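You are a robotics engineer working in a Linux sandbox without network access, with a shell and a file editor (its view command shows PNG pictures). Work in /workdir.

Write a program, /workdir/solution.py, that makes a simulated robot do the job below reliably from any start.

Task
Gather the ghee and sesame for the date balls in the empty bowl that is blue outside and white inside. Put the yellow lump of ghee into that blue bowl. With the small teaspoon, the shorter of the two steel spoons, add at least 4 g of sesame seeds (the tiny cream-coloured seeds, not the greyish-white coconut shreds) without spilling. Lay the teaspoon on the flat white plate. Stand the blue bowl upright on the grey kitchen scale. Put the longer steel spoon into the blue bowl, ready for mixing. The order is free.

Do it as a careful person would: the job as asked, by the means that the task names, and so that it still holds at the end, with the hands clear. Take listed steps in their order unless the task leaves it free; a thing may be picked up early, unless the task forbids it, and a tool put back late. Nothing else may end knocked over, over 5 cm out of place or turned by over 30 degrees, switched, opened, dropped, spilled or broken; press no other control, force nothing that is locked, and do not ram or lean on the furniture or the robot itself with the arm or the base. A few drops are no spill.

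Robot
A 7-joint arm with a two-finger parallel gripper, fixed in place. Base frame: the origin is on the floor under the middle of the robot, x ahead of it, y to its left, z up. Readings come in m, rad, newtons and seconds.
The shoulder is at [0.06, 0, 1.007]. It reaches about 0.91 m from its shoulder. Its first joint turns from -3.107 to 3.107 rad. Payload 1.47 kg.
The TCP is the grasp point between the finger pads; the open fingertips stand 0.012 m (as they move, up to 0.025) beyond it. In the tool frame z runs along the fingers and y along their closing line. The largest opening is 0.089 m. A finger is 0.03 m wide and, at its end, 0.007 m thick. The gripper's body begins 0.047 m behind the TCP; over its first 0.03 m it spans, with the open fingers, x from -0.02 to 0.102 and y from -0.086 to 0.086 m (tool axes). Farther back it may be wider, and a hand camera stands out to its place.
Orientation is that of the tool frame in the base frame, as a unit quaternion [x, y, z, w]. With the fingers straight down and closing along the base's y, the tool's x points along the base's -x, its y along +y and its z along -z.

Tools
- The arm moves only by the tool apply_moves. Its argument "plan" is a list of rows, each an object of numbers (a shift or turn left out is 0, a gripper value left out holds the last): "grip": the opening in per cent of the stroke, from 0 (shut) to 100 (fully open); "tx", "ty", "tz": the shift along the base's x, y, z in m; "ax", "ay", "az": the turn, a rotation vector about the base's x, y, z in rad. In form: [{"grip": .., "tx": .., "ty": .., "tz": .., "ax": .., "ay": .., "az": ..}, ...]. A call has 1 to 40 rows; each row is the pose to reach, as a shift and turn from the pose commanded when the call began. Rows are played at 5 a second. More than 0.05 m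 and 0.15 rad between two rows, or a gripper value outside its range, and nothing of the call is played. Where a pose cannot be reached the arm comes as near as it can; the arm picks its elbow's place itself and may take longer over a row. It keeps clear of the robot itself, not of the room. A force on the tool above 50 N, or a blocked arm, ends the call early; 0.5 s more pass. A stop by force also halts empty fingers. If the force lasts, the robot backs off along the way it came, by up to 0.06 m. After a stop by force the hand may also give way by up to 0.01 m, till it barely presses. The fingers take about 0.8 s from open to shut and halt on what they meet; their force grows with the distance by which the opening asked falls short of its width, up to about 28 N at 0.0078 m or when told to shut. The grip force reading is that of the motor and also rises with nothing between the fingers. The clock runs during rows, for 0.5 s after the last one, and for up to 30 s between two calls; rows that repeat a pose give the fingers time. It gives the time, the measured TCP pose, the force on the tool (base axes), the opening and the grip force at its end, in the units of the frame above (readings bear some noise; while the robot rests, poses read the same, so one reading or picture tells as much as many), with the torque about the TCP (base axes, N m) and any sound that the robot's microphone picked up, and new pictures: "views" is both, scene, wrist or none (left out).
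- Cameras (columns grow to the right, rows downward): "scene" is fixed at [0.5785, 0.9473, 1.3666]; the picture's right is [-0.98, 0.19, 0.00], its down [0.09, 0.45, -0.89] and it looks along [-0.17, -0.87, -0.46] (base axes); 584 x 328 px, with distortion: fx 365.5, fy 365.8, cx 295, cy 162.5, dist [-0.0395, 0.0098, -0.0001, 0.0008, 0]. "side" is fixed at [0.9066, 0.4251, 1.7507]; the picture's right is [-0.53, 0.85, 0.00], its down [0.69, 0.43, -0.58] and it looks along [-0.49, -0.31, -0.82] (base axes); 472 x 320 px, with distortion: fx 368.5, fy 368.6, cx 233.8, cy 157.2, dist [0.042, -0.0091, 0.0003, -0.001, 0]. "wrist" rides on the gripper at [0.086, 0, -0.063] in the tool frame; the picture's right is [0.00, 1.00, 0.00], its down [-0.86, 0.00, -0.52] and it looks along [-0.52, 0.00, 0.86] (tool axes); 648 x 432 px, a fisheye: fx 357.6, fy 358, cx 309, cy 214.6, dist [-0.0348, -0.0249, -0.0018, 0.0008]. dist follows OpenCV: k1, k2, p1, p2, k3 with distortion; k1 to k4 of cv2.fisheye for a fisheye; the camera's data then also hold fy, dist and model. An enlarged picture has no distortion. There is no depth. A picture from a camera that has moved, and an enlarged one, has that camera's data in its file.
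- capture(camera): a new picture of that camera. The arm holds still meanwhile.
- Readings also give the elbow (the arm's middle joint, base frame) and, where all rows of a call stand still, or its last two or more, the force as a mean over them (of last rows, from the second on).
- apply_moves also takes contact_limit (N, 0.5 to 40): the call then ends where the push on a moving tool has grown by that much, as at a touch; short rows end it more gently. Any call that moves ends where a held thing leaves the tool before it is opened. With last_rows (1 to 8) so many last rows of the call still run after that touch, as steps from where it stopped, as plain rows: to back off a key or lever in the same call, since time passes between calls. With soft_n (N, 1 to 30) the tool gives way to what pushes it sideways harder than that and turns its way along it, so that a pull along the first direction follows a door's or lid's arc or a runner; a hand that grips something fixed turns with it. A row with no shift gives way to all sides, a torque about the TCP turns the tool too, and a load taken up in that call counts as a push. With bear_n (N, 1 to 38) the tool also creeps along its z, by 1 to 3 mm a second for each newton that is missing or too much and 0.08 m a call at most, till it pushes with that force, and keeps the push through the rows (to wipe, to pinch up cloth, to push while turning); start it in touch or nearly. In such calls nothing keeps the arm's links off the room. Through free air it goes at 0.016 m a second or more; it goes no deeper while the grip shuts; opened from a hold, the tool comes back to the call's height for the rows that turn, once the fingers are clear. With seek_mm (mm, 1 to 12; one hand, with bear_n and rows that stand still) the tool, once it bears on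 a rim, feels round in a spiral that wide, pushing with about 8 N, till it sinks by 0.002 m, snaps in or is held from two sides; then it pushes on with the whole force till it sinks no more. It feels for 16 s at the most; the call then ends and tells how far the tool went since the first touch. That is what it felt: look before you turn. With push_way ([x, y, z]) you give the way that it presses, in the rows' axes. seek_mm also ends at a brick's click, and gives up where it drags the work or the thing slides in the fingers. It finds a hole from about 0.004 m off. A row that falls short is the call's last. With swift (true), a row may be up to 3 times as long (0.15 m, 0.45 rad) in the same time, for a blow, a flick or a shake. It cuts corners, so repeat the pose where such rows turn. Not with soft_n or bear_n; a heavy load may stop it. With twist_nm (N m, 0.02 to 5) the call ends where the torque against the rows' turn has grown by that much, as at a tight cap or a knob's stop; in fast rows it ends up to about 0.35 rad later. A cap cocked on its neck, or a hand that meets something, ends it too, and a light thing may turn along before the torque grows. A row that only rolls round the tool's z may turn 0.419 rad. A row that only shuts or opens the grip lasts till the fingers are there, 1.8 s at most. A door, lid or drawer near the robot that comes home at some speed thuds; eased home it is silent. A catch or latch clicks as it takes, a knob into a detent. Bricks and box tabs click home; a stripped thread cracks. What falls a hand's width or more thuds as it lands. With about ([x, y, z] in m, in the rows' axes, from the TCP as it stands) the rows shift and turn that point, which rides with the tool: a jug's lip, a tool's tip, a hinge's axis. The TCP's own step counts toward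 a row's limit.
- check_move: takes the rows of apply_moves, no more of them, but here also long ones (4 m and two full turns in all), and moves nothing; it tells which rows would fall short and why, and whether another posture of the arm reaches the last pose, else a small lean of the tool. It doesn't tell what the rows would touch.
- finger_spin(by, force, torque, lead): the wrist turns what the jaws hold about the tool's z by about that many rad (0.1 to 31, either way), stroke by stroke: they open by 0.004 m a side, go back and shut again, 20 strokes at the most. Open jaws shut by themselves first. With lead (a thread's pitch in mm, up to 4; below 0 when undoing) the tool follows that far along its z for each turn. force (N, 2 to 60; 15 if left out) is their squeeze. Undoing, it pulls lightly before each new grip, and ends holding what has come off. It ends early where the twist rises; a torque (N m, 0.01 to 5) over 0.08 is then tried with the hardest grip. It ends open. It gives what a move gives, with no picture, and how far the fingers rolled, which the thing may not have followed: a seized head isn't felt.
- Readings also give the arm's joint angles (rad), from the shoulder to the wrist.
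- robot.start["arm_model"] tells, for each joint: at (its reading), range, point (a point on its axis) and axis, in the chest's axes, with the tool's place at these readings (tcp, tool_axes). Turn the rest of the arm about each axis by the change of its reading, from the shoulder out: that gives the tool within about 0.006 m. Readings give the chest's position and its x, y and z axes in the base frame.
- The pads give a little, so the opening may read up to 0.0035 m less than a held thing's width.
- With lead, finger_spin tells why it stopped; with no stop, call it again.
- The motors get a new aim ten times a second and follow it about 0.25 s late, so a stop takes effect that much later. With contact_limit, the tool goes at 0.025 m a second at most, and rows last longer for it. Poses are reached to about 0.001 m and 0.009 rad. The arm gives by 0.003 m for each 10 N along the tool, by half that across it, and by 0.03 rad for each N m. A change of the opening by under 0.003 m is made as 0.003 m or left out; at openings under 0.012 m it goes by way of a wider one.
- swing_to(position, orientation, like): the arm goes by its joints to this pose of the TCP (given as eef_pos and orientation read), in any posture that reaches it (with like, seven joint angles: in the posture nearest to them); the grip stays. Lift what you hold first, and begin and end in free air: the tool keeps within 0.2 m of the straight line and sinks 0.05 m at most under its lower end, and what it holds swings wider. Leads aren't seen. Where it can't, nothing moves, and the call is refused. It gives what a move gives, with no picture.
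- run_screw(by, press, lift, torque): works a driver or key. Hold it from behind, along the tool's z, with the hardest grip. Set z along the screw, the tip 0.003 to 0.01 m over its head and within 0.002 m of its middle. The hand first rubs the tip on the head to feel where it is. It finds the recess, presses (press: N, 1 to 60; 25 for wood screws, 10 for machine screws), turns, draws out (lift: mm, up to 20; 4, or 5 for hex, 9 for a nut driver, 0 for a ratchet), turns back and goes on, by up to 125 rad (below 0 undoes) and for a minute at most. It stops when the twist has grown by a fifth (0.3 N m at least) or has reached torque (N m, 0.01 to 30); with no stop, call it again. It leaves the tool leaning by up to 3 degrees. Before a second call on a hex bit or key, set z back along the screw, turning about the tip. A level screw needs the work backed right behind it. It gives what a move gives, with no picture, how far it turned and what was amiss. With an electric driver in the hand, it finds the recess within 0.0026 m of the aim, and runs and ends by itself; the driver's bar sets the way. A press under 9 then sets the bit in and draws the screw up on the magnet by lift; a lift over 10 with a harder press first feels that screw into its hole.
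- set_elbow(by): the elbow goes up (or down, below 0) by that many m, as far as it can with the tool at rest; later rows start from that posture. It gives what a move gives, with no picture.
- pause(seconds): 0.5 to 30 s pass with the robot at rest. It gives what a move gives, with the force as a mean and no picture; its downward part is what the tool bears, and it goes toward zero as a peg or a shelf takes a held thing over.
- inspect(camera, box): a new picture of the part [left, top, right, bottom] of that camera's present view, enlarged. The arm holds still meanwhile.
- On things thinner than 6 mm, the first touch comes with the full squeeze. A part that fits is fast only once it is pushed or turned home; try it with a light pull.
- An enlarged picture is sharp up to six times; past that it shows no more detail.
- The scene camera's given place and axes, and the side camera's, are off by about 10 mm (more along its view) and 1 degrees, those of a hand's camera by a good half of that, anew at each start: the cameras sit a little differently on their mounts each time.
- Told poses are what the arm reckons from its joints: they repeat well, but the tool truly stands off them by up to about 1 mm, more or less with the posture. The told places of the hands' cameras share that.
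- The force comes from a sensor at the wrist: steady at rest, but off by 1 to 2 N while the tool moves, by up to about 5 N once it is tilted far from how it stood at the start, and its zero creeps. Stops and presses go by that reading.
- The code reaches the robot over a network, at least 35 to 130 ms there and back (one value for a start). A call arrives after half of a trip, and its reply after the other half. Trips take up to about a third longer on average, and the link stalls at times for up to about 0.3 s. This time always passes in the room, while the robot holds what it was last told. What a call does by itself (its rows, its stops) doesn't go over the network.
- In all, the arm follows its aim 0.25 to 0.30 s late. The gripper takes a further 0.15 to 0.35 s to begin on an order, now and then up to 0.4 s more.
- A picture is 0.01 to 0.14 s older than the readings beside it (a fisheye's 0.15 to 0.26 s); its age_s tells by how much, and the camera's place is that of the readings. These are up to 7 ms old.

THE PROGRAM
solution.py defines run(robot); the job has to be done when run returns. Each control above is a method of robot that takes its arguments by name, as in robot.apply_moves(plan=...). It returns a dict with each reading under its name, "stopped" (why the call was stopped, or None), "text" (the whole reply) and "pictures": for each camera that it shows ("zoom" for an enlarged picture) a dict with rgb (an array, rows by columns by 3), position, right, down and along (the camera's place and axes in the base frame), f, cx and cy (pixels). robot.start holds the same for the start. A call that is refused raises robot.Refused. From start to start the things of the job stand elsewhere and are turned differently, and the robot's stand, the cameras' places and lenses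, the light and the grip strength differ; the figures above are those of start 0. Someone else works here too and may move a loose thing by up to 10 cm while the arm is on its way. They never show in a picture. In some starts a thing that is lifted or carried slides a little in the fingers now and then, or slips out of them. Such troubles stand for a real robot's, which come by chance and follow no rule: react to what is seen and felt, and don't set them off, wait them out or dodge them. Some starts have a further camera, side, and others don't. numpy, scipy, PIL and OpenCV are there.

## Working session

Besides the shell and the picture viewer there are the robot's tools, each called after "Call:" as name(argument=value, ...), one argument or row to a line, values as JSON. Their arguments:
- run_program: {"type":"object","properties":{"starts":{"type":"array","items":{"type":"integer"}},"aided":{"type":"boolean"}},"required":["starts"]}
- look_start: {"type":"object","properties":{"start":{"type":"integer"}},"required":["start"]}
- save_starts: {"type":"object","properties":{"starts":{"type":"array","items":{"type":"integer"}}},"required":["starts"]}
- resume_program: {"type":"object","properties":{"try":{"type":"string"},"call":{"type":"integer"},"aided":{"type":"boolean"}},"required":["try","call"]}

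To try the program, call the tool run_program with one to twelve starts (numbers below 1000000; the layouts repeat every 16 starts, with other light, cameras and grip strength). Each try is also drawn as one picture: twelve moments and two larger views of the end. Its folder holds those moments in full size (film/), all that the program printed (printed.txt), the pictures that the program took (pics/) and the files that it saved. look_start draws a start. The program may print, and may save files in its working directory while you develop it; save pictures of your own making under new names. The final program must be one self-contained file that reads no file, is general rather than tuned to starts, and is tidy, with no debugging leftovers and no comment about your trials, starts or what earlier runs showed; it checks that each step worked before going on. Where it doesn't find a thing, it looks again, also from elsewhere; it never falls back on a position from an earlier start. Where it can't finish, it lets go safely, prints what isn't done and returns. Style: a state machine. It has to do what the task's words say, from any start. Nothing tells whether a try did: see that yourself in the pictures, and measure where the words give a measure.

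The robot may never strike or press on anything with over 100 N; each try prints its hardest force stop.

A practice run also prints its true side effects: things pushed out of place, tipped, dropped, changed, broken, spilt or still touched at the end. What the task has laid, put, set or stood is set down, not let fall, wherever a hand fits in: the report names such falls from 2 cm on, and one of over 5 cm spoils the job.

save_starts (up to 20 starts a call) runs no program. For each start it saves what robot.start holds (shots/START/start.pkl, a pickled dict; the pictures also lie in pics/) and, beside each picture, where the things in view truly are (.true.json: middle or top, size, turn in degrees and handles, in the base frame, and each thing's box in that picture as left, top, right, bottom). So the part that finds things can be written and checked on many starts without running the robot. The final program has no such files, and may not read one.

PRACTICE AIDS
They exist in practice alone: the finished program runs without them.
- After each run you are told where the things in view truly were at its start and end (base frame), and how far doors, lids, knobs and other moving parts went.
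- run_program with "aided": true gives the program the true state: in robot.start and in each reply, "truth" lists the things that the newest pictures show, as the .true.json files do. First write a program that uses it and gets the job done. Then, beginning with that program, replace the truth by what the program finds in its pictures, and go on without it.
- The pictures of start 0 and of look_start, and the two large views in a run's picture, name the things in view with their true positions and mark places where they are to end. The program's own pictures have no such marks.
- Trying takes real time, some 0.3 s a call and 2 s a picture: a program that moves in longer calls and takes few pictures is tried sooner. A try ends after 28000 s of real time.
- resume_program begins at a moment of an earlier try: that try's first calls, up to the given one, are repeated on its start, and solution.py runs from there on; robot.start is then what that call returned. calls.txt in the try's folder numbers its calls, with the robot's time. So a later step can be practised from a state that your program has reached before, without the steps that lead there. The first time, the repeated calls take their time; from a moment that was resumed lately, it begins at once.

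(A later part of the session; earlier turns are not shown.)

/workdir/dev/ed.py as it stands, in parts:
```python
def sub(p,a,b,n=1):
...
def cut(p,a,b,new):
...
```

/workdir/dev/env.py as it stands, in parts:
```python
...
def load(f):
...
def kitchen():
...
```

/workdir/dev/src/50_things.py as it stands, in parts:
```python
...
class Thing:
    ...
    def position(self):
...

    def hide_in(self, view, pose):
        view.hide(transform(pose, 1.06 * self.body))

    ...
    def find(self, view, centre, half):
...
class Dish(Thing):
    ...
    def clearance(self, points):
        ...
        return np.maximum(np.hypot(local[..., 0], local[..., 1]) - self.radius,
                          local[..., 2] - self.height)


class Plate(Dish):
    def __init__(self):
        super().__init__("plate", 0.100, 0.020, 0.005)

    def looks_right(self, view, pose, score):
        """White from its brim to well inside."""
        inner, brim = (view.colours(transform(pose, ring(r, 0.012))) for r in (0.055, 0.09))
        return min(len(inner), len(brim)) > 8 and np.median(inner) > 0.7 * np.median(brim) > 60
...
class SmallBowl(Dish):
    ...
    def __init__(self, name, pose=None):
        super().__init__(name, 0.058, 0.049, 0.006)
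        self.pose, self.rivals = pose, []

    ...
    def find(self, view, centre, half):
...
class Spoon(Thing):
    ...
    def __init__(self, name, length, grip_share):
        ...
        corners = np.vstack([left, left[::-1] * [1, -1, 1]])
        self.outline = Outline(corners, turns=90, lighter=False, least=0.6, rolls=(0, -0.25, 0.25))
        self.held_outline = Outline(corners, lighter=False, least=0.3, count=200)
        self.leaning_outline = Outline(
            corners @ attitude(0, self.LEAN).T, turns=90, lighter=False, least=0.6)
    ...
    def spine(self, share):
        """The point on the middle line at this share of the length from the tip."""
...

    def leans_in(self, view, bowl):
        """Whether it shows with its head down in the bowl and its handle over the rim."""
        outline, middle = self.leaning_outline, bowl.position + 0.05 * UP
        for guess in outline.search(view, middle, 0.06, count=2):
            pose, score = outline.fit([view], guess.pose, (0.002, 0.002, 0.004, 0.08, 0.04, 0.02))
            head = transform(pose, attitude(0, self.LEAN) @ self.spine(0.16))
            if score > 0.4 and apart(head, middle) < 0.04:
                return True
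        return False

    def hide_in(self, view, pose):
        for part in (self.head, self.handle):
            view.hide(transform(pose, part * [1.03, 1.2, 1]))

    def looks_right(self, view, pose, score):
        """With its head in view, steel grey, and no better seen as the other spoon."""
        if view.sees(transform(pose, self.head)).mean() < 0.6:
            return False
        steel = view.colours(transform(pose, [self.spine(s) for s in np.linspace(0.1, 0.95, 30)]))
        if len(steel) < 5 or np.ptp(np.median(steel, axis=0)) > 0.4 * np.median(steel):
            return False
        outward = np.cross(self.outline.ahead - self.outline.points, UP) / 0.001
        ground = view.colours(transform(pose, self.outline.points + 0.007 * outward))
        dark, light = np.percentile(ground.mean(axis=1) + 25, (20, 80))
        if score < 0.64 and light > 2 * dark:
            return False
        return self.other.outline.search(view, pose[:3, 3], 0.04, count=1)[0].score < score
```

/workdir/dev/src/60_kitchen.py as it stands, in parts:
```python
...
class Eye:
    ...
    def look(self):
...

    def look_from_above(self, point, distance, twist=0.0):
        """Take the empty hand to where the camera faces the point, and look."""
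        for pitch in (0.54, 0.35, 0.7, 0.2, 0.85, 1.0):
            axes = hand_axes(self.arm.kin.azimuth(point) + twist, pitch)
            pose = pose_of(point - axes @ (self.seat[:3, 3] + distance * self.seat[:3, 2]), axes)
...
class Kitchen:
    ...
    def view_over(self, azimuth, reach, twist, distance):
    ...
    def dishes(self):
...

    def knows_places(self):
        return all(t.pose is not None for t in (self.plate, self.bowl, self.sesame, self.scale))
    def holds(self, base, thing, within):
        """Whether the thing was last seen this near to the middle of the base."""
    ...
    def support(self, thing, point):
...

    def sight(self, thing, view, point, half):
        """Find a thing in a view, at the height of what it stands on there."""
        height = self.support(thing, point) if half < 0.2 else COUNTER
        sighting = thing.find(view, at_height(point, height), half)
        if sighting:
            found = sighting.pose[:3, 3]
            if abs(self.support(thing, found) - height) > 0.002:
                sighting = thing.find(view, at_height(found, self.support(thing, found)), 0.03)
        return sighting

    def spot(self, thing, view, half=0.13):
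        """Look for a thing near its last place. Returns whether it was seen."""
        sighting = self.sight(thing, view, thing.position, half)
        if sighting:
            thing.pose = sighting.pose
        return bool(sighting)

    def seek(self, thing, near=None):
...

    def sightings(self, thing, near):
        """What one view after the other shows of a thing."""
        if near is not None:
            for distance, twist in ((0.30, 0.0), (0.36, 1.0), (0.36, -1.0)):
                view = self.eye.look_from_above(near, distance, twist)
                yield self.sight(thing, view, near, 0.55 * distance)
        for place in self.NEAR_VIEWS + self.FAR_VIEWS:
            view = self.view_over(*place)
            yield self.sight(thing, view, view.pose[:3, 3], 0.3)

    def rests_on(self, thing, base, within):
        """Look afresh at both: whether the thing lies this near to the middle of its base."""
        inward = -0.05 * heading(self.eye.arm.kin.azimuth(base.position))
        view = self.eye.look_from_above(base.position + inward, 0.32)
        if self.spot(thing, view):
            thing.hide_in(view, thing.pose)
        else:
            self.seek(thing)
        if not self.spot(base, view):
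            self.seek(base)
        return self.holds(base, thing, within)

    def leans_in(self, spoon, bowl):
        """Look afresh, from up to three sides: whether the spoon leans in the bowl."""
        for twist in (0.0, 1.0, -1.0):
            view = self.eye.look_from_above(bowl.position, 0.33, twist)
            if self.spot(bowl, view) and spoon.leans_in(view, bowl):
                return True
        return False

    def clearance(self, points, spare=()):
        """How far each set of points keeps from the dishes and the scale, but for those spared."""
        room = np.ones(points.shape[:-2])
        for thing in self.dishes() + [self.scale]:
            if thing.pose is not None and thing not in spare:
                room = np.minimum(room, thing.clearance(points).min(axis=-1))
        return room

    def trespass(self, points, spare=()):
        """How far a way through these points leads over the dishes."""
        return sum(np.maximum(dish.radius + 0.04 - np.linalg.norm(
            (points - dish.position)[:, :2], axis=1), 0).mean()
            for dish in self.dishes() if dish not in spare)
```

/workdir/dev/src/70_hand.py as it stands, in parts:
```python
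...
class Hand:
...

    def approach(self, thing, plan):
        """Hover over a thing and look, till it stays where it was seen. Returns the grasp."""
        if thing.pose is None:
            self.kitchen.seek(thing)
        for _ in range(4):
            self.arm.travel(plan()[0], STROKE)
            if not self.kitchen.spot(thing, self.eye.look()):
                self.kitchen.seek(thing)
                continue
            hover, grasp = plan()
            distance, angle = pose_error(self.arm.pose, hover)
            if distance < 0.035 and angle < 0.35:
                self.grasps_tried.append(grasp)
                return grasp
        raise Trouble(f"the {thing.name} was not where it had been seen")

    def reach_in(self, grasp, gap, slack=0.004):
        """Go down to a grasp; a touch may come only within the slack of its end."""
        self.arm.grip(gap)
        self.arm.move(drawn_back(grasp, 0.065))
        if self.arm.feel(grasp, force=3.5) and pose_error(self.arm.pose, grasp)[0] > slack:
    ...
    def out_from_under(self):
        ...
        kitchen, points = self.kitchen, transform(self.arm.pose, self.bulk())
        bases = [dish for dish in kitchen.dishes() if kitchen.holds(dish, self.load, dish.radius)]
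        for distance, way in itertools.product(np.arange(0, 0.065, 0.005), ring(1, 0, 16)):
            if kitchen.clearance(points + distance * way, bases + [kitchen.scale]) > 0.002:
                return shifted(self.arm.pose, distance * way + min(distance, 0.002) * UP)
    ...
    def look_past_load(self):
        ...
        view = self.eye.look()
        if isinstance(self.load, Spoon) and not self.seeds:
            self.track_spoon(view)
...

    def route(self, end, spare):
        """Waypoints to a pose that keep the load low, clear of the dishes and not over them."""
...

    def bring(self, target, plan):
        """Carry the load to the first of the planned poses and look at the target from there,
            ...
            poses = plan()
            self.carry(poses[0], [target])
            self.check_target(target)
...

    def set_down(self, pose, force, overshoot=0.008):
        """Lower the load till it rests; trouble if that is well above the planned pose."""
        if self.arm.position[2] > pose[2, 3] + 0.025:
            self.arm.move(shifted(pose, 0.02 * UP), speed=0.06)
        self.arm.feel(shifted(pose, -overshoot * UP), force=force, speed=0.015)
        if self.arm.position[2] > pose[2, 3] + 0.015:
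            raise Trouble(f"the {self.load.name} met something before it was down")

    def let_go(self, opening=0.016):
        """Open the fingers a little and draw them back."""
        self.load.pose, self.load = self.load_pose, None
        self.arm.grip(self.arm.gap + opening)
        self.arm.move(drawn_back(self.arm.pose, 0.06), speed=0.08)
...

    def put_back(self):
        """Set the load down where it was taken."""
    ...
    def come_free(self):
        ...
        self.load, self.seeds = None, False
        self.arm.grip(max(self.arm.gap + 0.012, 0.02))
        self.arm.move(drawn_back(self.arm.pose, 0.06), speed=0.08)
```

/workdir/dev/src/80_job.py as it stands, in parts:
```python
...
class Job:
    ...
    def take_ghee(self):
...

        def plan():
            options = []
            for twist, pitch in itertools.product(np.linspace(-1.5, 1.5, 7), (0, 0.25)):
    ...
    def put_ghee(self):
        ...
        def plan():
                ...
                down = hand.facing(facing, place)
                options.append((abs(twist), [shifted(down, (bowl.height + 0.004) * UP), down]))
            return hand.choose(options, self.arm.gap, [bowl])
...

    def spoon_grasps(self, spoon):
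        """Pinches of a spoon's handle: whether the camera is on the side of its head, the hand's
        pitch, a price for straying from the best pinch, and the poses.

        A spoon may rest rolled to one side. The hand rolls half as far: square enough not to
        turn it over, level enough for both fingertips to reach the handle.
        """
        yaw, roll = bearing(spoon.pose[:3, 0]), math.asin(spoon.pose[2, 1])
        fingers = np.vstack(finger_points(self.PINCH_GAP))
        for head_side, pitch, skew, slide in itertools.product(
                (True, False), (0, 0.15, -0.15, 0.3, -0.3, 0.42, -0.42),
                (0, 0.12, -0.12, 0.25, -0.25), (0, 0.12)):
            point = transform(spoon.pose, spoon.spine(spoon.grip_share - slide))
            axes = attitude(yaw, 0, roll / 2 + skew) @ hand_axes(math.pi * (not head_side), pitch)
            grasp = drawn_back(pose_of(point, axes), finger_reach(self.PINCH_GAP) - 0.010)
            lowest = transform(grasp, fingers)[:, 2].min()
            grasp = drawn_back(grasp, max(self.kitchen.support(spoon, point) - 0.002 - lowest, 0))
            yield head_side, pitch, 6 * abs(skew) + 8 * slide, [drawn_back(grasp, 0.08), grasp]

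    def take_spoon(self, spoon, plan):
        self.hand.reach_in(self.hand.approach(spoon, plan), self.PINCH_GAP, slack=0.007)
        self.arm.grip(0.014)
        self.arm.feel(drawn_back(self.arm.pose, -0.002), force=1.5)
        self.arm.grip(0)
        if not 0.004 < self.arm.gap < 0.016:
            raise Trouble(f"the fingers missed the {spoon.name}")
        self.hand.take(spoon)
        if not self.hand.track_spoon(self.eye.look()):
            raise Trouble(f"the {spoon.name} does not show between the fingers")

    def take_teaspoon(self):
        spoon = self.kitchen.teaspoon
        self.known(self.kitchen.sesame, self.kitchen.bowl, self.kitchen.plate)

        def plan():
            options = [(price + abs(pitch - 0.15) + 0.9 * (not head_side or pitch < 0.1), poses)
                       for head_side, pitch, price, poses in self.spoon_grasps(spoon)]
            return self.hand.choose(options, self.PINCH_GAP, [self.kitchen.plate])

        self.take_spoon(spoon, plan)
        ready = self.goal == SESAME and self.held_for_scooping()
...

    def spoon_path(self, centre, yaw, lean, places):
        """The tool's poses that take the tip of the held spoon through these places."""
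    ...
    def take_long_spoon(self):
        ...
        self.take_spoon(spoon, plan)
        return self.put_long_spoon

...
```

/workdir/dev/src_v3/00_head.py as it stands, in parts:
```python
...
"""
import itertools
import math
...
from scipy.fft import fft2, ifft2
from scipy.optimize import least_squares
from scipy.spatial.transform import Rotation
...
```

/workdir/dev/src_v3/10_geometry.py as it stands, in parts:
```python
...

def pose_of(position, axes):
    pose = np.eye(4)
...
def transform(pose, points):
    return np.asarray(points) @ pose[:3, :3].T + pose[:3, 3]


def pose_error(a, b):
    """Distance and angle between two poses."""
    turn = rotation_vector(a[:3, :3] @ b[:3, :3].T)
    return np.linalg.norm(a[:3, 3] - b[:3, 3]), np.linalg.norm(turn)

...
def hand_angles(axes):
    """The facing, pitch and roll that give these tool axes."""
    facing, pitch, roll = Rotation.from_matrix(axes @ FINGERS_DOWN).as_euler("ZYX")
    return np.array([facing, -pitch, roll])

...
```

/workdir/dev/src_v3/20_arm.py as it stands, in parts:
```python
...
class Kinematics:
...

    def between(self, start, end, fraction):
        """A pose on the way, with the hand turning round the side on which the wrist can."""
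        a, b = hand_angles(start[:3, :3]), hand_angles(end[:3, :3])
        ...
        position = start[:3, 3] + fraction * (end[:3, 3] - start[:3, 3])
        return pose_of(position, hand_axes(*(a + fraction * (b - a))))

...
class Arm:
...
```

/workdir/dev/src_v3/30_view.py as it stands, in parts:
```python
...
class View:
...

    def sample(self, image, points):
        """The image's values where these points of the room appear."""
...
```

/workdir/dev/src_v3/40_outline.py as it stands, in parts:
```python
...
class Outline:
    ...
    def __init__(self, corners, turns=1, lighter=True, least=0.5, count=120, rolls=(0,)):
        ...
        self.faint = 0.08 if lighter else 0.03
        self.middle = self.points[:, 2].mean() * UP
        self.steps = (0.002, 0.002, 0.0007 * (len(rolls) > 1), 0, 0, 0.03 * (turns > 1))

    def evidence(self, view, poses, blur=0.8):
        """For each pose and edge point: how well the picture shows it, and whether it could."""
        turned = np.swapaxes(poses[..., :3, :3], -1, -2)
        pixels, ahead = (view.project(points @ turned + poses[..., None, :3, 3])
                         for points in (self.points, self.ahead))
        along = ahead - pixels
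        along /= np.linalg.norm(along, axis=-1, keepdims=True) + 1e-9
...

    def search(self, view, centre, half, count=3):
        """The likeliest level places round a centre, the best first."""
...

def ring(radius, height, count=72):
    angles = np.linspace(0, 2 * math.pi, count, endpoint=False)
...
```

View /workdir/v/m.jpg

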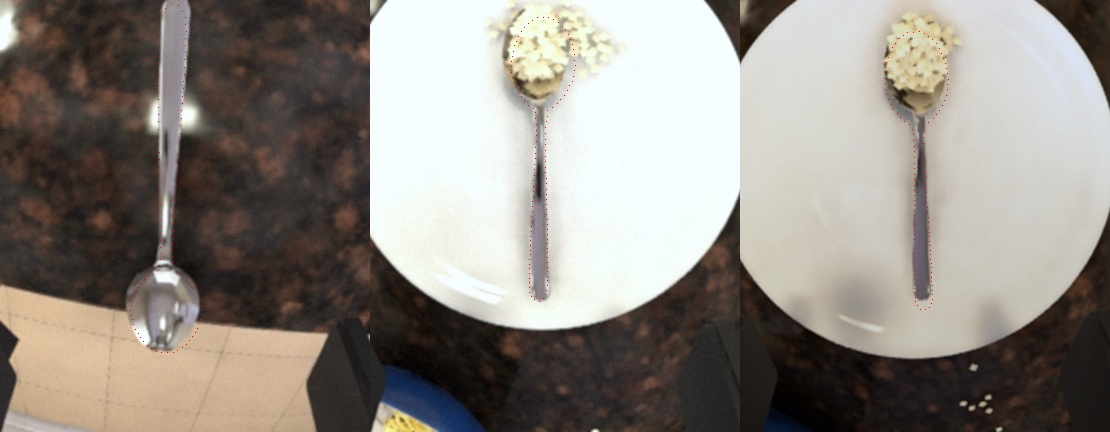

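```bash
cd /workdir; cp -r dev/src dev/src_v4; cat > /tmp/e.py <<'EOF'
exec(open('/workdir/dev/ed.py').read())
sub('00_head.py',"import itertools","import copy\nimport itertools")
sub('00_head.py',"from scipy.optimize","from scipy.ndimage import maximum_filter1d\nfrom scipy.optimize")
sub('10_geometry.py','''    return np.asarray(points) @ pose[:3, :3].T + pose[:3, 3]
''','''    return np.asarray(points) @ pose[:3, :3].T + pose[:3, 3]


def sweep(poses, points):
    """The points as each of many poses places them."""
    return points @ np.swapaxes(poses[..., :3, :3], -1, -2) + poses[..., None, :3, 3]
''')
sub('10_geometry.py','''def pose_of(position''','''def angles_of(axes):
    """The yaw, pitch and roll that give these axes."""
    return Rotation.from_matrix(axes).as_euler("ZYX")


def pose_of(position''')
sub('10_geometry.py','''    facing, pitch, roll = Rotation.from_matrix(axes @ FINGERS_DOWN).as_euler("ZYX")
    return np.array([facing, -pitch, roll])''','''    return angles_of(axes @ FINGERS_DOWN) * [1, -1, 1]''')
sub('20_arm.py','''    def between(self, start, end, fraction):
        """A pose on the way, with the hand turning round the side on which the wrist can."""''','''    def between(self, start, end, fraction, delay=0.0):
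        """A pose on the way, with the hand turning round the side on which the wrist can.

        Its lean changes only after the share of the way that `delay` gives.
        """''')
sub('20_arm.py','''        return pose_of(position, hand_axes(*(a + fraction * (b - a))))''','''        leaning = max(fraction - delay, 0) / (1 - delay)
        return pose_of(position, hand_axes(*(a + [fraction, leaning, leaning] * (b - a))))''')
sub('30_view.py','''    def sample(self''','''    def without(self, edges):
        """A copy that passes over these closed lines of the room."""
        view = copy.copy(self)
        lines = [np.clip(self.project(edge), -4000, 4000).astype(np.int32) for edge in edges]
        view.clear = cv2.polylines(self.clear.copy(), lines, True, 0, 7)
        return view

    def sample(self''')
sub('40_outline.py','''        turned = np.swapaxes(poses[..., :3, :3], -1, -2)
        pixels, ahead = (view.project(points @ turned + poses[..., None, :3, 3])
                         for points in (self.points, self.ahead))
''','''        pixels, ahead = (view.project(sweep(poses, points)) for points in (self.points, self.ahead))
''')
sub('40_outline.py',"        self.middle = self.points[:, 2].mean() * UP\n","")
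cut('40_outline.py','    def search(self','def ring(','''    def guesses(self, view, centre, half, count, lie=np.eye(3)):
        """Rough poses round a centre for the thing as it lies, turned any way; the best first."""
        step, size = 0.002, np.abs(self.points[:, :2]).max()
        points, ahead = self.points @ lie.T, self.ahead @ lie.T
        level = points[:, 2].mean()
        grid = Grid(centre + level * UP, half + size, step)
        ray = centre + level * UP - view.pose[:3, 3]
        slope = slope_of(view.sample(view.shade, grid.points), 0.8).view(np.complex64)[..., 0]
        slope *= view.sees(grid.points)
        shape = (cv2.getOptimalDFTSize(len(slope)),) * 2
        spectra = {power: fft2((slope / (np.abs(slope) + faint)) ** power, shape)
                   for power, faint in ((1, 0.08), (2, 0.03))}

        def correlate(cells, inward, power):
            stencil = np.zeros(shape, np.complex64)
            np.add.at(stencil, (cells.imag.astype(int), cells.real.astype(int)), inward ** power)
            return ifft2(spectra[power] * fft2(stencil).conj()).real[:len(slope), :len(slope)]

        best, yaws = np.full(slope.shape, -np.inf), np.zeros(slope.shape)
        for yaw in np.linspace(0, 2 * math.pi, self.turns, endpoint=False):
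            here, further = ((each @ attitude(yaw).T - np.outer(each[:, 2] - level, ray / ray[2]))
                             @ [1, 1j, 0] for each in (points, ahead))
            cells, inward = np.rint(here / step), 1j * np.exp(1j * np.angle(further - here))
            match = correlate(cells, inward, 1)
            if not self.lighter:
                match = 2 * np.abs(match) + correlate(cells, inward, 2)
            yaws[match > best] = yaw
            best = np.maximum(best, match)
        best[np.abs(grid.points - centre)[..., :2].max(axis=2) > half] = -np.inf
        for _ in range(count):
            cell = np.unravel_index(best.argmax(), best.shape)
            yield pose_of(grid.points[cell] - level * UP, attitude(yaws[cell]) @ lie)
            best[np.linalg.norm(grid.points - grid.points[cell], axis=2) < 0.3 * size] = -np.inf

    def settle(self, view, guess):
        """The best fit near a level pose, among the ways in which the thing may rest."""
        middle = self.points[:, 2].mean() * UP
        fits = [self.fit([view], guess @ pose_of(middle - axes @ middle, axes), self.steps)
                for axes in (attitude(0, 0, roll) for roll in self.rolls)]
        return max(fits, key=lambda fit: fit.score + 0.6 * fit.pose[2, 2])

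    def search(self, view, centre, half, count=3):
        """The likeliest level places round a centre, the best first."""
        found = [self.settle(view, guess) for guess in self.guesses(view, centre, half, count)]
        return sorted(found, key=lambda sighting: -sighting.score)


''')
# things
sub('50_things.py','''                          local[..., 2] - self.height)


class Plate''','''                          local[..., 2] - self.height)

    def surface(self, points):
        """The height of its inside under each point, or the worktop's beside it."""
        share = np.linalg.norm((points - self.position)[..., :2], axis=-1) / self.radius
        wall = (self.height - self.floor) * np.maximum((share - 0.45) / 0.55, 0) ** 2
        return np.where(share < 1, self.position[2] + self.floor + wall, COUNTER)


class Plate''')
sub('50_things.py',"super().__init__(name, 0.058, 0.049, 0.006)","super().__init__(name, 0.058, 0.049, 0.03)")
sub('50_things.py','''                          local[..., 2] - self.height)


class Ghee''','''                          local[..., 2] - self.height)

    def surface(self, points):
        return COUNTER + self.height * (self.clearance(points * [1, 1, 0]) < 0)


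class Ghee''')
sub('50_things.py',"Outline(corners, turns=90, lighter=False, least=0.6, rolls","Outline(corners, turns=120, lighter=False, least=0.6, rolls")
cut('50_things.py','        self.leaning_outline =','        in_head','')
cut('50_things.py','    def leans_in(','    def hide_in(','''    def leans_in(self, view, bowl):
        """Whether it shows with its head down in the bowl and its handle over the rim."""
        middle = bowl.position + 0.05 * UP
        for guess in self.outline.guesses(view, middle, 0.06, 2, attitude(0, self.LEAN)):
            pose, score = self.outline.fit([view], guess, (0.002, 0.002, 0.004, 0.08, 0.04, 0.02))
            if score > 0.4 and apart(transform(pose, self.spine(0.16)), middle) < 0.04:
                return True
        return False

    def find_tumbled(self, views, centre, half):
        """Its pose from several views at once, be it tilted, on its edge or up in a bowl."""
        lies = [(pitch, roll, 0.005 + 0.4 * self.length * abs(pitch) + 0.006 * abs(roll))
                for pitch in (-0.25, 0, 0.25) for roll in (-1.4, 0, 1.4)]
        lies += [(pitch, 0, 0.045) for pitch in (-0.45, -0.2, 0, 0.2, 0.45)]
        turns = np.array([attitude(0, pitch, roll) for pitch in np.linspace(-0.15, 0.15, 7)
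                          for roll in np.linspace(-0.4, 0.4, 5)])
        starts = []
        for view, (pitch, roll, height) in itertools.product(views, lies):
            place = at_height(centre, COUNTER + height)
            guess = next(self.outline.guesses(view, place, half, 1, attitude(0, pitch, roll)))
            ray = guess[:3, 3] - view.pose[:3, 3]
            poses = np.array([pose_of(guess[:3, 3] + depth * ray, guess[:3, :3] @ turn)
                              for depth in np.linspace(-0.08, 0.08, 13) for turn in turns])
            scores = self.outline.score(views, poses, 2.0)
            starts.append(Sighting(poses[scores.argmax()], scores.max()))
        starts.sort(key=lambda start: -start.score)
        fits = [self.outline.fit(views, start.pose, (0.002, 0.002, 0.002, 0.15, 0.04, 0.03))
                for start in starts[:5]]
        return max(fits, key=lambda fit: fit.score)

''')
# kitchen
sub('60_kitchen.py','''    def look_from_above(self, point, distance, twist=0.0):
        """Take the empty hand to where the camera faces the point, and look."""
        for pitch in (0.54, 0.35, 0.7, 0.2, 0.85, 1.0):
''','''    def look_from_above(self, point, distance, twist=0.0, slant=0.0):
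        """Take the empty hand to where the camera faces the point, and look.

        With no slant the camera looks straight down, as far as the arm's reach allows.
        """
        for pitch in sorted((0.05, 0.2, 0.35, 0.54, 0.7, 0.85, 1.0),
                            key=lambda pitch: abs(pitch - 0.54 - slant)):
''')
sub('60_kitchen.py','''    def knows_places(self):''','''    def obstacles(self, spare=()):
        return [thing for thing in self.dishes() + [self.scale]
                if thing.pose is not None and thing not in spare]

    def dishes_under(self, thing):
        return [dish for dish in self.dishes() if self.holds(dish, thing, dish.radius)]

    def surface(self, points):
        """The height of the worktop, or of what stands on it, under each point."""
        heights = np.full(points.shape[:-1], COUNTER)
        for thing in self.obstacles():
            heights = np.maximum(heights, thing.surface(points))
        return heights

    def edges(self):
        return [transform(thing.pose, thing.outline.points) for thing in self.obstacles()]

    def knows_places(self):''')
cut('60_kitchen.py','    def sight(self','    def spot(self','''    def sight(self, thing, view, point, half):
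        """Find a thing that stands level, at the height of what it stands on there."""
        if isinstance(thing, Spoon):
            view = view.without(self.edges())
        height = self.support(thing, point) if half < 0.2 else COUNTER
        sighting = thing.find(view, at_height(point, height), half)
        if sighting:
            found = sighting.pose[:3, 3]
            if abs(self.support(thing, found) - height) > 0.002:
                sighting = thing.find(view, at_height(found, self.support(thing, found)), 0.03)
        if sighting and isinstance(thing, Spoon):
            body = transform(sighting.pose, thing.body)
            if np.max(self.surface(body) - body[:, 2]) > 0.005:
                return None
        return sighting

''')
cut('60_kitchen.py','    def sightings(self','    def rests_on(','''    def sightings(self, thing, near):
        """What closer looks show of a thing: at its likeliest place, then wherever it may be."""
        if near is not None:
            yield self.look_closely(thing, near)
        for place in self.NEAR_VIEWS + self.FAR_VIEWS:
            view = self.view_over(*place)
            glimpse = thing.find(view, at_height(view.pose[:3, 3], COUNTER), 0.3)
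            if glimpse:
                yield self.look_closely(thing, glimpse.pose[:3, 3])
        if isinstance(thing, Spoon):
            yield from (self.look_closely(thing, dish.position) for dish in self.obstacles())

    def look_closely(self, thing, point):
        """Look from above and from three sides; the views together show a spoon that has tumbled."""
        views = []
        for twist, slant in ((0.0, 0.0), (1.1, -0.5), (0.0, 0.45), (-1.1, -0.5)):
            views.append(self.eye.look_from_above(point, 0.3, twist, slant))
            sighting = self.sight(thing, views[-1], point, 0.16)
            if sighting:
                return sighting
        if isinstance(thing, Spoon):
            sighting = thing.find_tumbled([view.without(self.edges()) for view in views[1:]], point, 0.1)
            other = thing.other.pose
            if sighting.score > 0.4 and (other is None or pose_error(sighting.pose, other)[0] > 0.03):
                return sighting
        return None

''')
cut('60_kitchen.py','    def clearance(',None,'''    def clearance(self, points, spare=()):
        """How far these points keep from the dishes and the scale, but for those spared."""
        return min((thing.clearance(points).min() for thing in self.obstacles(spare)), default=1.0)

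    def headroom(self, points, spare):
        """How far each set of points has to rise to pass over the worktop and the things near it."""
        floor = np.full(points.shape[:-1], COUNTER + 0.003)
        for thing in self.obstacles(spare):
            near = thing.clearance(points * [1, 1, 0]) < 0.018
            floor = np.maximum(floor, near * (thing.position[2] + thing.height))
        return np.max(floor + 0.026 - points[..., 2], axis=-1)


''')
# hand
cut('70_hand.py','    def approach(','    def reach_in(','''    def approach(self, thing, plan):
        """Hover over a thing and look, till it stays where it was seen. Returns the grasp."""
        if thing.pose is None:
            self.kitchen.seek(thing)
        for _ in range(4):
            self.arm.travel(plan()[0], STROKE)
            if not self.kitchen.spot(thing, self.eye.look()):
                place = thing.position
                self.kitchen.seek(thing)
                if apart(thing.position, place) > 0.012:
                    continue
                self.arm.travel(plan()[0], STROKE)
            hover, grasp = plan()
            distance, angle = pose_error(self.arm.pose, hover)
            if distance < 0.035 and angle < 0.35:
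                self.grasps_tried.append(grasp)
                return grasp
        raise Trouble(f"the {thing.name} was not where it had been seen")

''')
sub('70_hand.py','''        bases = [dish for dish in kitchen.dishes() if kitchen.holds(dish, self.load, dish.radius)]
''','''        bases = kitchen.dishes_under(self.load) + [kitchen.scale]
''')
sub('70_hand.py',"bases + [kitchen.scale]) > 0.002","bases) > 0.002")
sub('70_hand.py',"if isinstance(self.load, Spoon) and not self.seeds:","if self.holds_spoon_by_edges() and not self.seeds:")
cut('70_hand.py','    def route(','    def bring(','''    def route(self, end):
        """Waypoints to a pose that keep the load low: round the dishes rather than over them."""
        start, bulk, shares, options = self.arm.pose, self.bulk(), np.linspace(0, 1, 17), []
        aside = heading(bearing(end[:3, 3] - start[:3, 3]) + math.pi / 2)
        for delay in (0.0, 0.4, 0.7):
            straight = np.array([self.kin.between(start, end, share, delay) for share in shares])
            for swerve, bulge in itertools.product(np.linspace(-0.12, 0.12, 13), (0.6, 1.0, 1.7)):
                way = straight.copy()
                way[:, :3, 3] += np.outer(swerve * np.sin(math.pi * shares ** bulge), aside)
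                heights = way[:, 2, 3] + self.kitchen.headroom(sweep(way, bulk), [self.load])
                way[:, 2, 3] = maximum_filter1d(heights, 3)
                drop = (way @ self.seat)[:, 2, 3] - COUNTER
                options.append((np.mean(drop ** 2) + 0.002 * abs(swerve), [*way, end]))
        ways = [way for _, way in sorted(options, key=lambda option: option[0])]
        reachable = next((way for way in ways if self.kin.reaches(*way)), None)
        return reachable or [self.kin.raised(pose, COUNTER) for pose in ways[0]]

    def carry(self, end, speed=0.12):
        if pose_error(self.arm.pose, end)[0] < 0.02:
            self.arm.move(end, speed=speed)
        else:
            self.arm.move(*self.route(end), speed=speed, turn_speed=0.5)

''')
sub('70_hand.py',"self.carry(poses[0], [target])","self.carry(poses[0])")
cut('70_hand.py','    def set_down(','    def let_go(','''    def set_down(self, pose, force, overshoot=0.008):
        """Lower the load till it rests. One that has slid in the fingers touches early."""
        if self.arm.position[2] > pose[2, 3] + 0.035:
            self.arm.move(shifted(pose, 0.03 * UP), speed=0.06)
        for push in (force, force + 1):
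            self.arm.feel(shifted(pose, -overshoot * UP), force=push, speed=0.015)
            if self.arm.position[2] < pose[2, 3] + 0.008:
                break
        if self.arm.position[2] > pose[2, 3] + 0.027:
            raise Trouble(f"the {self.load.name} met something before it was down")

''')
sub('70_hand.py','''    def put_back(self):''','''    def holds_spoon_by_edges(self):
        return isinstance(self.load, Spoon) and self.arm.gap > 0.0045

    def put_back(self):''')
sub('70_hand.py','''        self.arm.grip(max(self.arm.gap + 0.012, 0.02))
        self.arm.move(drawn_back(self.arm.pose, 0.06), speed=0.08)''','''        self.arm.grip(max(self.arm.gap + 0.012, 0.02))
        if self.arm.position[2] < COUNTER + 0.1:
            self.arm.move(self.kin.raised(drawn_back(self.arm.pose, 0.05), COUNTER), speed=0.08)''')
# job
cut('80_job.py','    def spoon_grasps(','    def spoon_path(','''    def spoon_grasps(self, spoon):
        """Pinches of a spoon's handle: whether the camera is on the side of its head, the hand's
        pitch against the spoon, a price for straying from the best pinch, and the poses.

        A spoon may rest rolled to one side. The hand rolls half as far: square enough not to
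        turn it over, level enough for both fingertips to reach the handle. A spoon that stands
        on its edge is taken by its faces.
        """
        yaw, dip, roll = angles_of(spoon.pose[:3, :3])
        roll, points = wrap(4 * roll) / 4, hand_points(self.PINCH_GAP)
        for head_side, pitch, skew, slide in itertools.product(
                (True, False), (0, 0.15, -0.15, 0.3, -0.3, 0.42, -0.42),
                (0, 0.12, -0.12, 0.25, -0.25), (0, -0.12, 0.12, 0.24)):
            point = transform(spoon.pose, spoon.spine(spoon.grip_share + slide))
            axes = attitude(yaw, dip, roll / 2 + skew) @ hand_axes(math.pi * (not head_side), pitch)
            grasp = drawn_back(pose_of(point, axes), finger_reach(self.PINCH_GAP) - 0.010)
            hand = transform(grasp, points)
            short = max(np.max(self.kitchen.surface(hand) - hand[:, 2]) - 0.002, 0)
            if short < 0.009:
                grasp = drawn_back(grasp, short)
                price = 6 * abs(skew) + 8 * abs(slide) + 200 * max(short - 0.004, 0)
                yield head_side, pitch, price, [drawn_back(grasp, 0.08), grasp]

    def take_spoon(self, spoon, rate, usable=bool):
        """Pinch and lift a spoon; `rate` prices the side and the pitch of the hand."""
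        hand = self.hand

        def plan():
            options = [(price + rate(head_side, pitch), poses)
                       for head_side, pitch, price, poses in self.spoon_grasps(spoon)]
            return hand.choose(options, self.PINCH_GAP, self.kitchen.dishes_under(spoon), usable)

        hand.reach_in(hand.approach(spoon, plan), self.PINCH_GAP, slack=0.007)
        self.arm.grip(0)
        if not 0.0015 < self.arm.gap < 0.016:
            raise Trouble(f"the fingers missed the {spoon.name}")
        hand.take(spoon)
        if abs(spoon.pose[2, 1]) > 0.7 and hand.holds_load():
            return
        if not hand.holds_spoon_by_edges() or not hand.track_spoon(self.eye.look()):
            raise Trouble(f"the {spoon.name} does not sit well between the fingers")

    def take_teaspoon(self):
        self.known(self.kitchen.sesame, self.kitchen.bowl, self.kitchen.plate)
        self.take_spoon(self.kitchen.teaspoon, lambda head_side, pitch:
                        abs(pitch - 0.15) + 0.9 * (not head_side or pitch < 0.1))
        for bowl in (self.kitchen.sesame, self.kitchen.bowl):
            if bowl in self.kitchen.dishes_under(self.kitchen.teaspoon):
                self.hand.seeds = True
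                self.tip_into(bowl)
        ready = self.goal == SESAME and self.held_for_scooping()
        return self.scoop if ready else self.lay_teaspoon

    def held_for_scooping(self):
        """Whether the spoon's hollow faces the camera and the hand stands as scooping needs."""
        facing, pitch, roll = hand_angles(self.hand.seat[:3, :3].T)
        reach = transform(self.hand.seat, self.hand.load.tip)[0]
        return (self.hand.holds_spoon_by_edges() and abs(facing) < 0.3 and 0.03 < pitch < 0.6
                and abs(roll) < 0.2 and reach > 0.065)

''')
cut('80_job.py','''        def plan():
            options = [(price + abs(pitch) + 0.3''','        return self.put_long_spoon','''        self.take_spoon(spoon, lambda head_side, pitch: abs(pitch) + 0.3 * head_side, leads_into_bowl)
''')
sub('80_job.py',"(bowl.height + 0.004) * UP","(bowl.height + 0.014) * UP")
EOF
python /tmp/e.py; bash dev/build.sh; grep -n "trespass\|leaning_outline\|\.middle" solution.py
```

```text
(no output)
```

```bash
cd /workdir; wc -l dev/src/*.py; cat dev/build.sh; cat dev/src/00_head.py dev/src/10_geometry.py dev/src/20_arm.py
```

```text
   33 dev/src/00_head.py
  115 dev/src/10_geometry.py
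  184 dev/src/20_arm.py
  144 dev/src/30_view.py
  111 dev/src/40_outline.py
  270 dev/src/50_things.py
  233 dev/src/60_kitchen.py
  211 dev/src/70_hand.py
  405 dev/src/80_job.py
 1706 total
cd /workdir; if [ "$1" = final ]; then cat dev/src/*.py > solution.py; else cat dev/src/*.py dev/hooks.py dev/setup.py > solution.py; fi; python3 -m pyflakes solution.py 2>/dev/null; python3 -c "import ast;ast.parse(open('solution.py').read())"
"""Gather ghee and sesame in the blue bowl, stand it on the scale and add the mixing spoon.

The job is a state machine (class Job). Every state looks with the hand camera, acts, checks
the result and names the next state. Lengths are in metres and angles in radians; poses are
4 x 4 matrices in the robot's base frame.
"""
import copy
import itertools
import math
from collections import Counter, namedtuple

import cv2
import numpy as np
from scipy.fft import fft2, ifft2
from scipy.ndimage import maximum_filter1d
from scipy.optimize import least_squares
from scipy.spatial.transform import Rotation

COUNTER = 0.900

# The hand, in the tool frame.
STROKE = 0.0889
FINGER_HALF_WIDTH = 0.015
HAND_UNDERSIDE = np.array([(x, y, -0.047) for x in np.linspace(-0.02, 0.102, 5)
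                           for y in np.linspace(-1, 1, 5) * (0.075 if x < 0.03 else 0.04)])

UP = np.array([0.0, 0.0, 1.0])


class Trouble(Exception):
    """A step did not go as planned; the state machine decides what follows."""


# ---------------------------------------------------------------- geometry

def wrap(angle):
    return (angle + math.pi) % (2 * math.pi) - math.pi


def heading(angle):
    return np.array([math.cos(angle), math.sin(angle), 0.0])


def bearing(vector):
    return math.atan2(vector[1], vector[0])


def apart(a, b):
    """Distance between two points as seen from above."""
    return math.hypot(a[0] - b[0], a[1] - b[1])


def at_height(point, z):
    return np.array([point[0], point[1], z])


def rotation(vector):
    return cv2.Rodrigues(np.asarray(vector, float))[0]


def rotation_vector(matrix):
    return Rotation.from_matrix(matrix).as_rotvec()


def attitude(yaw, pitch=0.0, roll=0.0):
    """Axes with x toward the yaw, dipped by the pitch and then rolled about x."""
    return rotation([0, 0, yaw]) @ rotation([0, pitch, 0]) @ rotation([roll, 0, 0])


def angles_of(axes):
    """The yaw, pitch and roll that give these axes."""
    return Rotation.from_matrix(axes).as_euler("ZYX")


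def pose_of(position, axes):
    pose = np.eye(4)
    pose[:3, :3], pose[:3, 3] = axes, position
    return pose


def shifted(pose, shift):
    return pose_of(pose[:3, 3] + shift, pose[:3, :3])


def drawn_back(pose, distance):
    """The tool's pose moved back along its fingers."""
    return shifted(pose, -distance * pose[:3, 2])


def inverse(pose):
    return np.linalg.inv(pose)


def transform(pose, points):
    return np.asarray(points) @ pose[:3, :3].T + pose[:3, 3]


def sweep(poses, points):
    """The points as each of many poses places them."""
    return points @ np.swapaxes(poses[..., :3, :3], -1, -2) + poses[..., None, :3, 3]


def pose_error(a, b):
    """Distance and angle between two poses."""
    turn = rotation_vector(a[:3, :3] @ b[:3, :3].T)
    return np.linalg.norm(a[:3, 3] - b[:3, 3]), np.linalg.norm(turn)


FINGERS_DOWN = np.diag([1.0, -1.0, -1.0])


def hand_axes(facing, pitch=0.0, roll=0.0):
    """Tool axes with the camera's side toward `facing`.

    A positive pitch swings the fingertips toward that side, a positive roll to its left.
    """
    return attitude(facing, -pitch, roll) @ FINGERS_DOWN


def hand_angles(axes):
    """The facing, pitch and roll that give these tool axes."""
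    return angles_of(axes @ FINGERS_DOWN) * [1, -1, 1]


def finger_reach(gap):
    """How far the fingertips stand beyond the TCP; they swing on links of 55 mm."""
    return math.sqrt(0.055 ** 2 - (gap / 2 - 0.009) ** 2) - 0.030


def finger_points(gap, margin=0.0):
    """Corners of the blade and of the link of each finger, in the tool frame."""
    tip, half = finger_reach(gap) + margin, FINGER_HALF_WIDTH + margin
    inner, outer = gap / 2 - margin, gap / 2 + margin
    blade = ((inner, tip), (outer + 0.007, tip), (outer + 0.014, tip - 0.016),
             (outer + 0.016, tip - 0.045), (inner, tip - 0.045))
    link = ((inner, tip - 0.040), (outer + 0.018, tip - 0.036), (0.036 + outer / 2, -0.030),
            (0.045 + outer / 2, -0.047), (inner, -0.047))
    return np.array([[(x, side * y, z) for x in (-half, 0, half) for y, z in profile]
                     for side in (-1, 1) for profile in (blade, link)])


def hand_points(gap):
    """Points along the edges of the fingers and on the underside of the hand."""
    corners = finger_points(gap).reshape(4, 3, 5, 3)
    edges = np.linspace(corners, np.roll(corners, -1, axis=2), 4, endpoint=False)
    return np.vstack([edges.reshape(-1, 3), HAND_UNDERSIDE])


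# ---------------------------------------------------------------- the arm

class Kinematics:
    """Tells which poses the arm reaches with its elbow up and its joints off their ends."""

    FREE = [0, 1, 3, 4, 5, 6]
    LOW = np.array([-1.2, -1.5, 0.0, 0.70, -2.2, 0.20, -2.80])
    HIGH = np.array([1.7, 1.6, 0.0, 2.88, 2.2, 2.90, 2.80])

    def __init__(self, start):
        model = start["arm_model"]
        chest = pose_of(start["chest position"], np.array(start["chest axes"]).T)
        self.zero = np.array(model["at"])
        self.points = transform(chest, model["point"])
        axes = np.array(model["axis"]) @ chest[:3, :3].T
        self.axes = axes / np.linalg.norm(axes, axis=1, keepdims=True)
        tool_axes = Rotation.from_matrix(np.array(model["tool_axes"]).T).as_matrix()
        self.tool = chest @ pose_of(model["tcp"], tool_axes)
        self.shoulder = self.points[0]

    def azimuth(self, point):
        return bearing(np.asarray(point) - self.shoulder)

    def forward(self, joints):
        """The tool's pose and its Jacobian."""
        link, points, axes = np.eye(4), [], []
        for point, axis, angle in zip(self.points, self.axes, joints - self.zero):
            points.append(transform(link, point))
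            axes.append(link[:3, :3] @ axis)
            turn = rotation(axis * angle)
            link = link @ pose_of(point - turn @ point, turn)
        tool = link @ self.tool
        return tool, np.vstack([np.cross(axes, tool[:3, 3] - points).T, np.transpose(axes)])

    def solve(self, pose):
        """Joint angles for a pose, or None where it is out of comfortable reach."""
        wrist = transform(pose, [0, 0, -0.25])
        if np.linalg.norm(wrist - self.shoulder) > 0.73:
            return None
        azimuth = self.azimuth(wrist)
        twist = wrap(azimuth - hand_angles(pose[:3, :3])[0])
        joints = np.array([azimuth, 0.2, 0.0, 1.6, 0.0, 1.2, twist])
        for _ in range(25):
            tool, jacobian = self.forward(joints)
            turn = cv2.Rodrigues(pose[:3, :3] @ tool[:3, :3].T)[0].ravel()
            error = np.r_[pose[:3, 3] - tool[:3, 3], turn]
            if np.abs(error).max() < 3e-4:
                joints[6] = wrap(joints[6])
                return joints if np.all((joints >= self.LOW) & (joints <= self.HIGH)) else None
            free = jacobian[:, self.FREE]
            step = free.T @ np.linalg.solve(free @ free.T + 1e-5 * np.eye(6), error)
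            joints[self.FREE] += step * min(1.0, 0.5 / np.abs(step).max())
            joints[3] = max(joints[3], 0.5)
        return None

    def reaches(self, *poses):
        return all(self.solve(pose) is not None for pose in poses)

    def between(self, start, end, fraction, delay=0.0):
        """A pose on the way, with the hand turning round the side on which the wrist can.

        Its lean changes only after the share of the way that `delay` gives.
        """
        a, b = hand_angles(start[:3, :3]), hand_angles(end[:3, :3])
        for angles, pose in ((a, start), (b, end)):
            azimuth = self.azimuth(pose[:3, 3])
            angles[0] = azimuth + wrap(angles[0] - azimuth)
        if abs(wrap(b[0] - a[0])) < 0.3:
            b[0] = a[0] + wrap(b[0] - a[0])
        position = start[:3, 3] + fraction * (end[:3, 3] - start[:3, 3])
        leaning = max(fraction - delay, 0) / (1 - delay)
        return pose_of(position, hand_axes(*(a + [fraction, leaning, leaning] * (b - a))))

    def passes(self, *poses):
        """Whether the arm can go through these poses one after the other."""
        return self.reaches(*poses) and all(
            self.reaches(self.between(a, b, fraction))
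            for a, b in zip(poses, poses[1:]) if pose_error(a, b)[0] + pose_error(a, b)[1] > 0.25
            for fraction in (0.25, 0.5, 0.75))

    def raised(self, pose, z):
        """The pose lifted to at least this height and drawn in as far as the reach asks."""
        position = at_height(pose[:3, 3], max(z, pose[2, 3]))
        inward = -heading(self.azimuth(position))
        for distance in np.arange(0.0, 0.3, 0.015):
            candidate = pose_of(position + distance * inward, pose[:3, :3])
            if self.reaches(candidate):
                return candidate
        return pose_of(position, pose[:3, :3])


class Arm:
    """Motions in absolute poses on top of the robot's relative rows."""

    ROW_TIME = 0.2
    SWING_HEIGHT = COUNTER + 0.19

    def __init__(self, robot):
        self.robot = robot
        self.reading = robot.start
        self.kin = Kinematics(robot.start)

    @property
    def pose(self):
        axes = Rotation.from_quat(self.reading["orientation"]).as_matrix()
        return pose_of(self.reading["eef_pos"], axes)

    @property
    def position(self):
        return np.array(self.reading["eef_pos"])

    @property
    def gap(self):
        return self.reading["finger_gap"]

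    @property
    def squeeze(self):
        return self.reading["grip_force"]

    def play(self, poses, gap=None, **options):
        """Play one row for each pose. Returns why the motion was stopped, or None."""
        for first in range(0, len(poses), 40):
            origin, rows = self.pose, []
            for pose in poses[first:first + 40]:
                values = np.r_[pose[:3, 3] - origin[:3, 3],
                               rotation_vector(pose[:3, :3] @ origin[:3, :3].T)]
                rows.append(dict(zip(("tx", "ty", "tz", "ax", "ay", "az"), map(float, values))))
                if gap is not None:
                    rows[-1]["grip"] = float(np.clip(100 * gap / STROKE, 0, 100))
            self.reading = self.robot.apply_moves(plan=rows, **options)
            if self.reading["stopped"]:
                return self.reading["stopped"]
        return None

    def rows(self, waypoints, speed, turn_speed):
        """Poses for the rows of one smooth motion from here through the waypoints."""
        samples = [self.pose]
        for end in waypoints:
            start = samples[-1]
            samples += [self.kin.between(start, end, f) for f in np.linspace(0, 1, 9)[1:]]
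        steps = np.array([pose_error(a, b) for a, b in zip(samples, samples[1:])])
        clock = np.r_[0, np.cumsum(np.max(steps / [speed, turn_speed], axis=1) + 1e-6)]
        count = math.ceil(clock[-1] / self.ROW_TIME) + 2
        pace = np.minimum(np.minimum(np.arange(1, count + 1), np.arange(count, 0, -1)), 3)
        index = np.interp(np.cumsum(pace) / pace.sum() * clock[-1], clock, np.arange(len(clock)))
        whole = np.minimum(index.astype(int), len(samples) - 2)
        return [self.kin.between(samples[k], samples[k + 1], i - k) for k, i in zip(whole, index)]

    def move(self, *waypoints, speed=0.2, turn_speed=0.65, gap=None):
        """Go through free air; a stop or a miss of the last pose is trouble."""
        rows = self.rows(waypoints, speed, turn_speed)
        stopped = self.play(rows + rows[-1:], gap)
        if stopped:
            raise Trouble(stopped)
        distance, angle = pose_error(self.pose, waypoints[-1])
        if distance > 0.008 or angle > 0.05:
            raise Trouble("the arm fell short of its aim")

    def feel(self, *waypoints, force=3.0, speed=0.025):
        """Go slowly and stop at a touch. Returns whether something was touched."""
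        stopped = self.play(self.rows(waypoints, speed, 0.25), contact_limit=force)
        if stopped and "left the tool" in stopped:
            raise Trouble(stopped)
        return bool(stopped)

    def grip(self, gap):
        self.play([self.pose] * 2, gap)

    def travel(self, pose, gap=None):
        """Bring the empty hand to a pose by way of the free air above the things."""
        if self.position[2] < self.SWING_HEIGHT - 0.01:
            self.play(self.rows([self.kin.raised(self.pose, self.SWING_HEIGHT)], 0.2, 0.65))
        above = self.kin.raised(pose, self.SWING_HEIGHT)
        joints = self.kin.solve(above)
        if joints is None:
            raise Trouble("the place is out of reach")
        self.reading = self.robot.swing_to(
            position=above[:3, 3].tolist(), like=joints.tolist(),
            orientation=Rotation.from_matrix(above[:3, :3]).as_quat().tolist())
        if self.reading["stopped"]:
            raise Trouble(self.reading["stopped"])
        self.move(pose, gap=gap)
```

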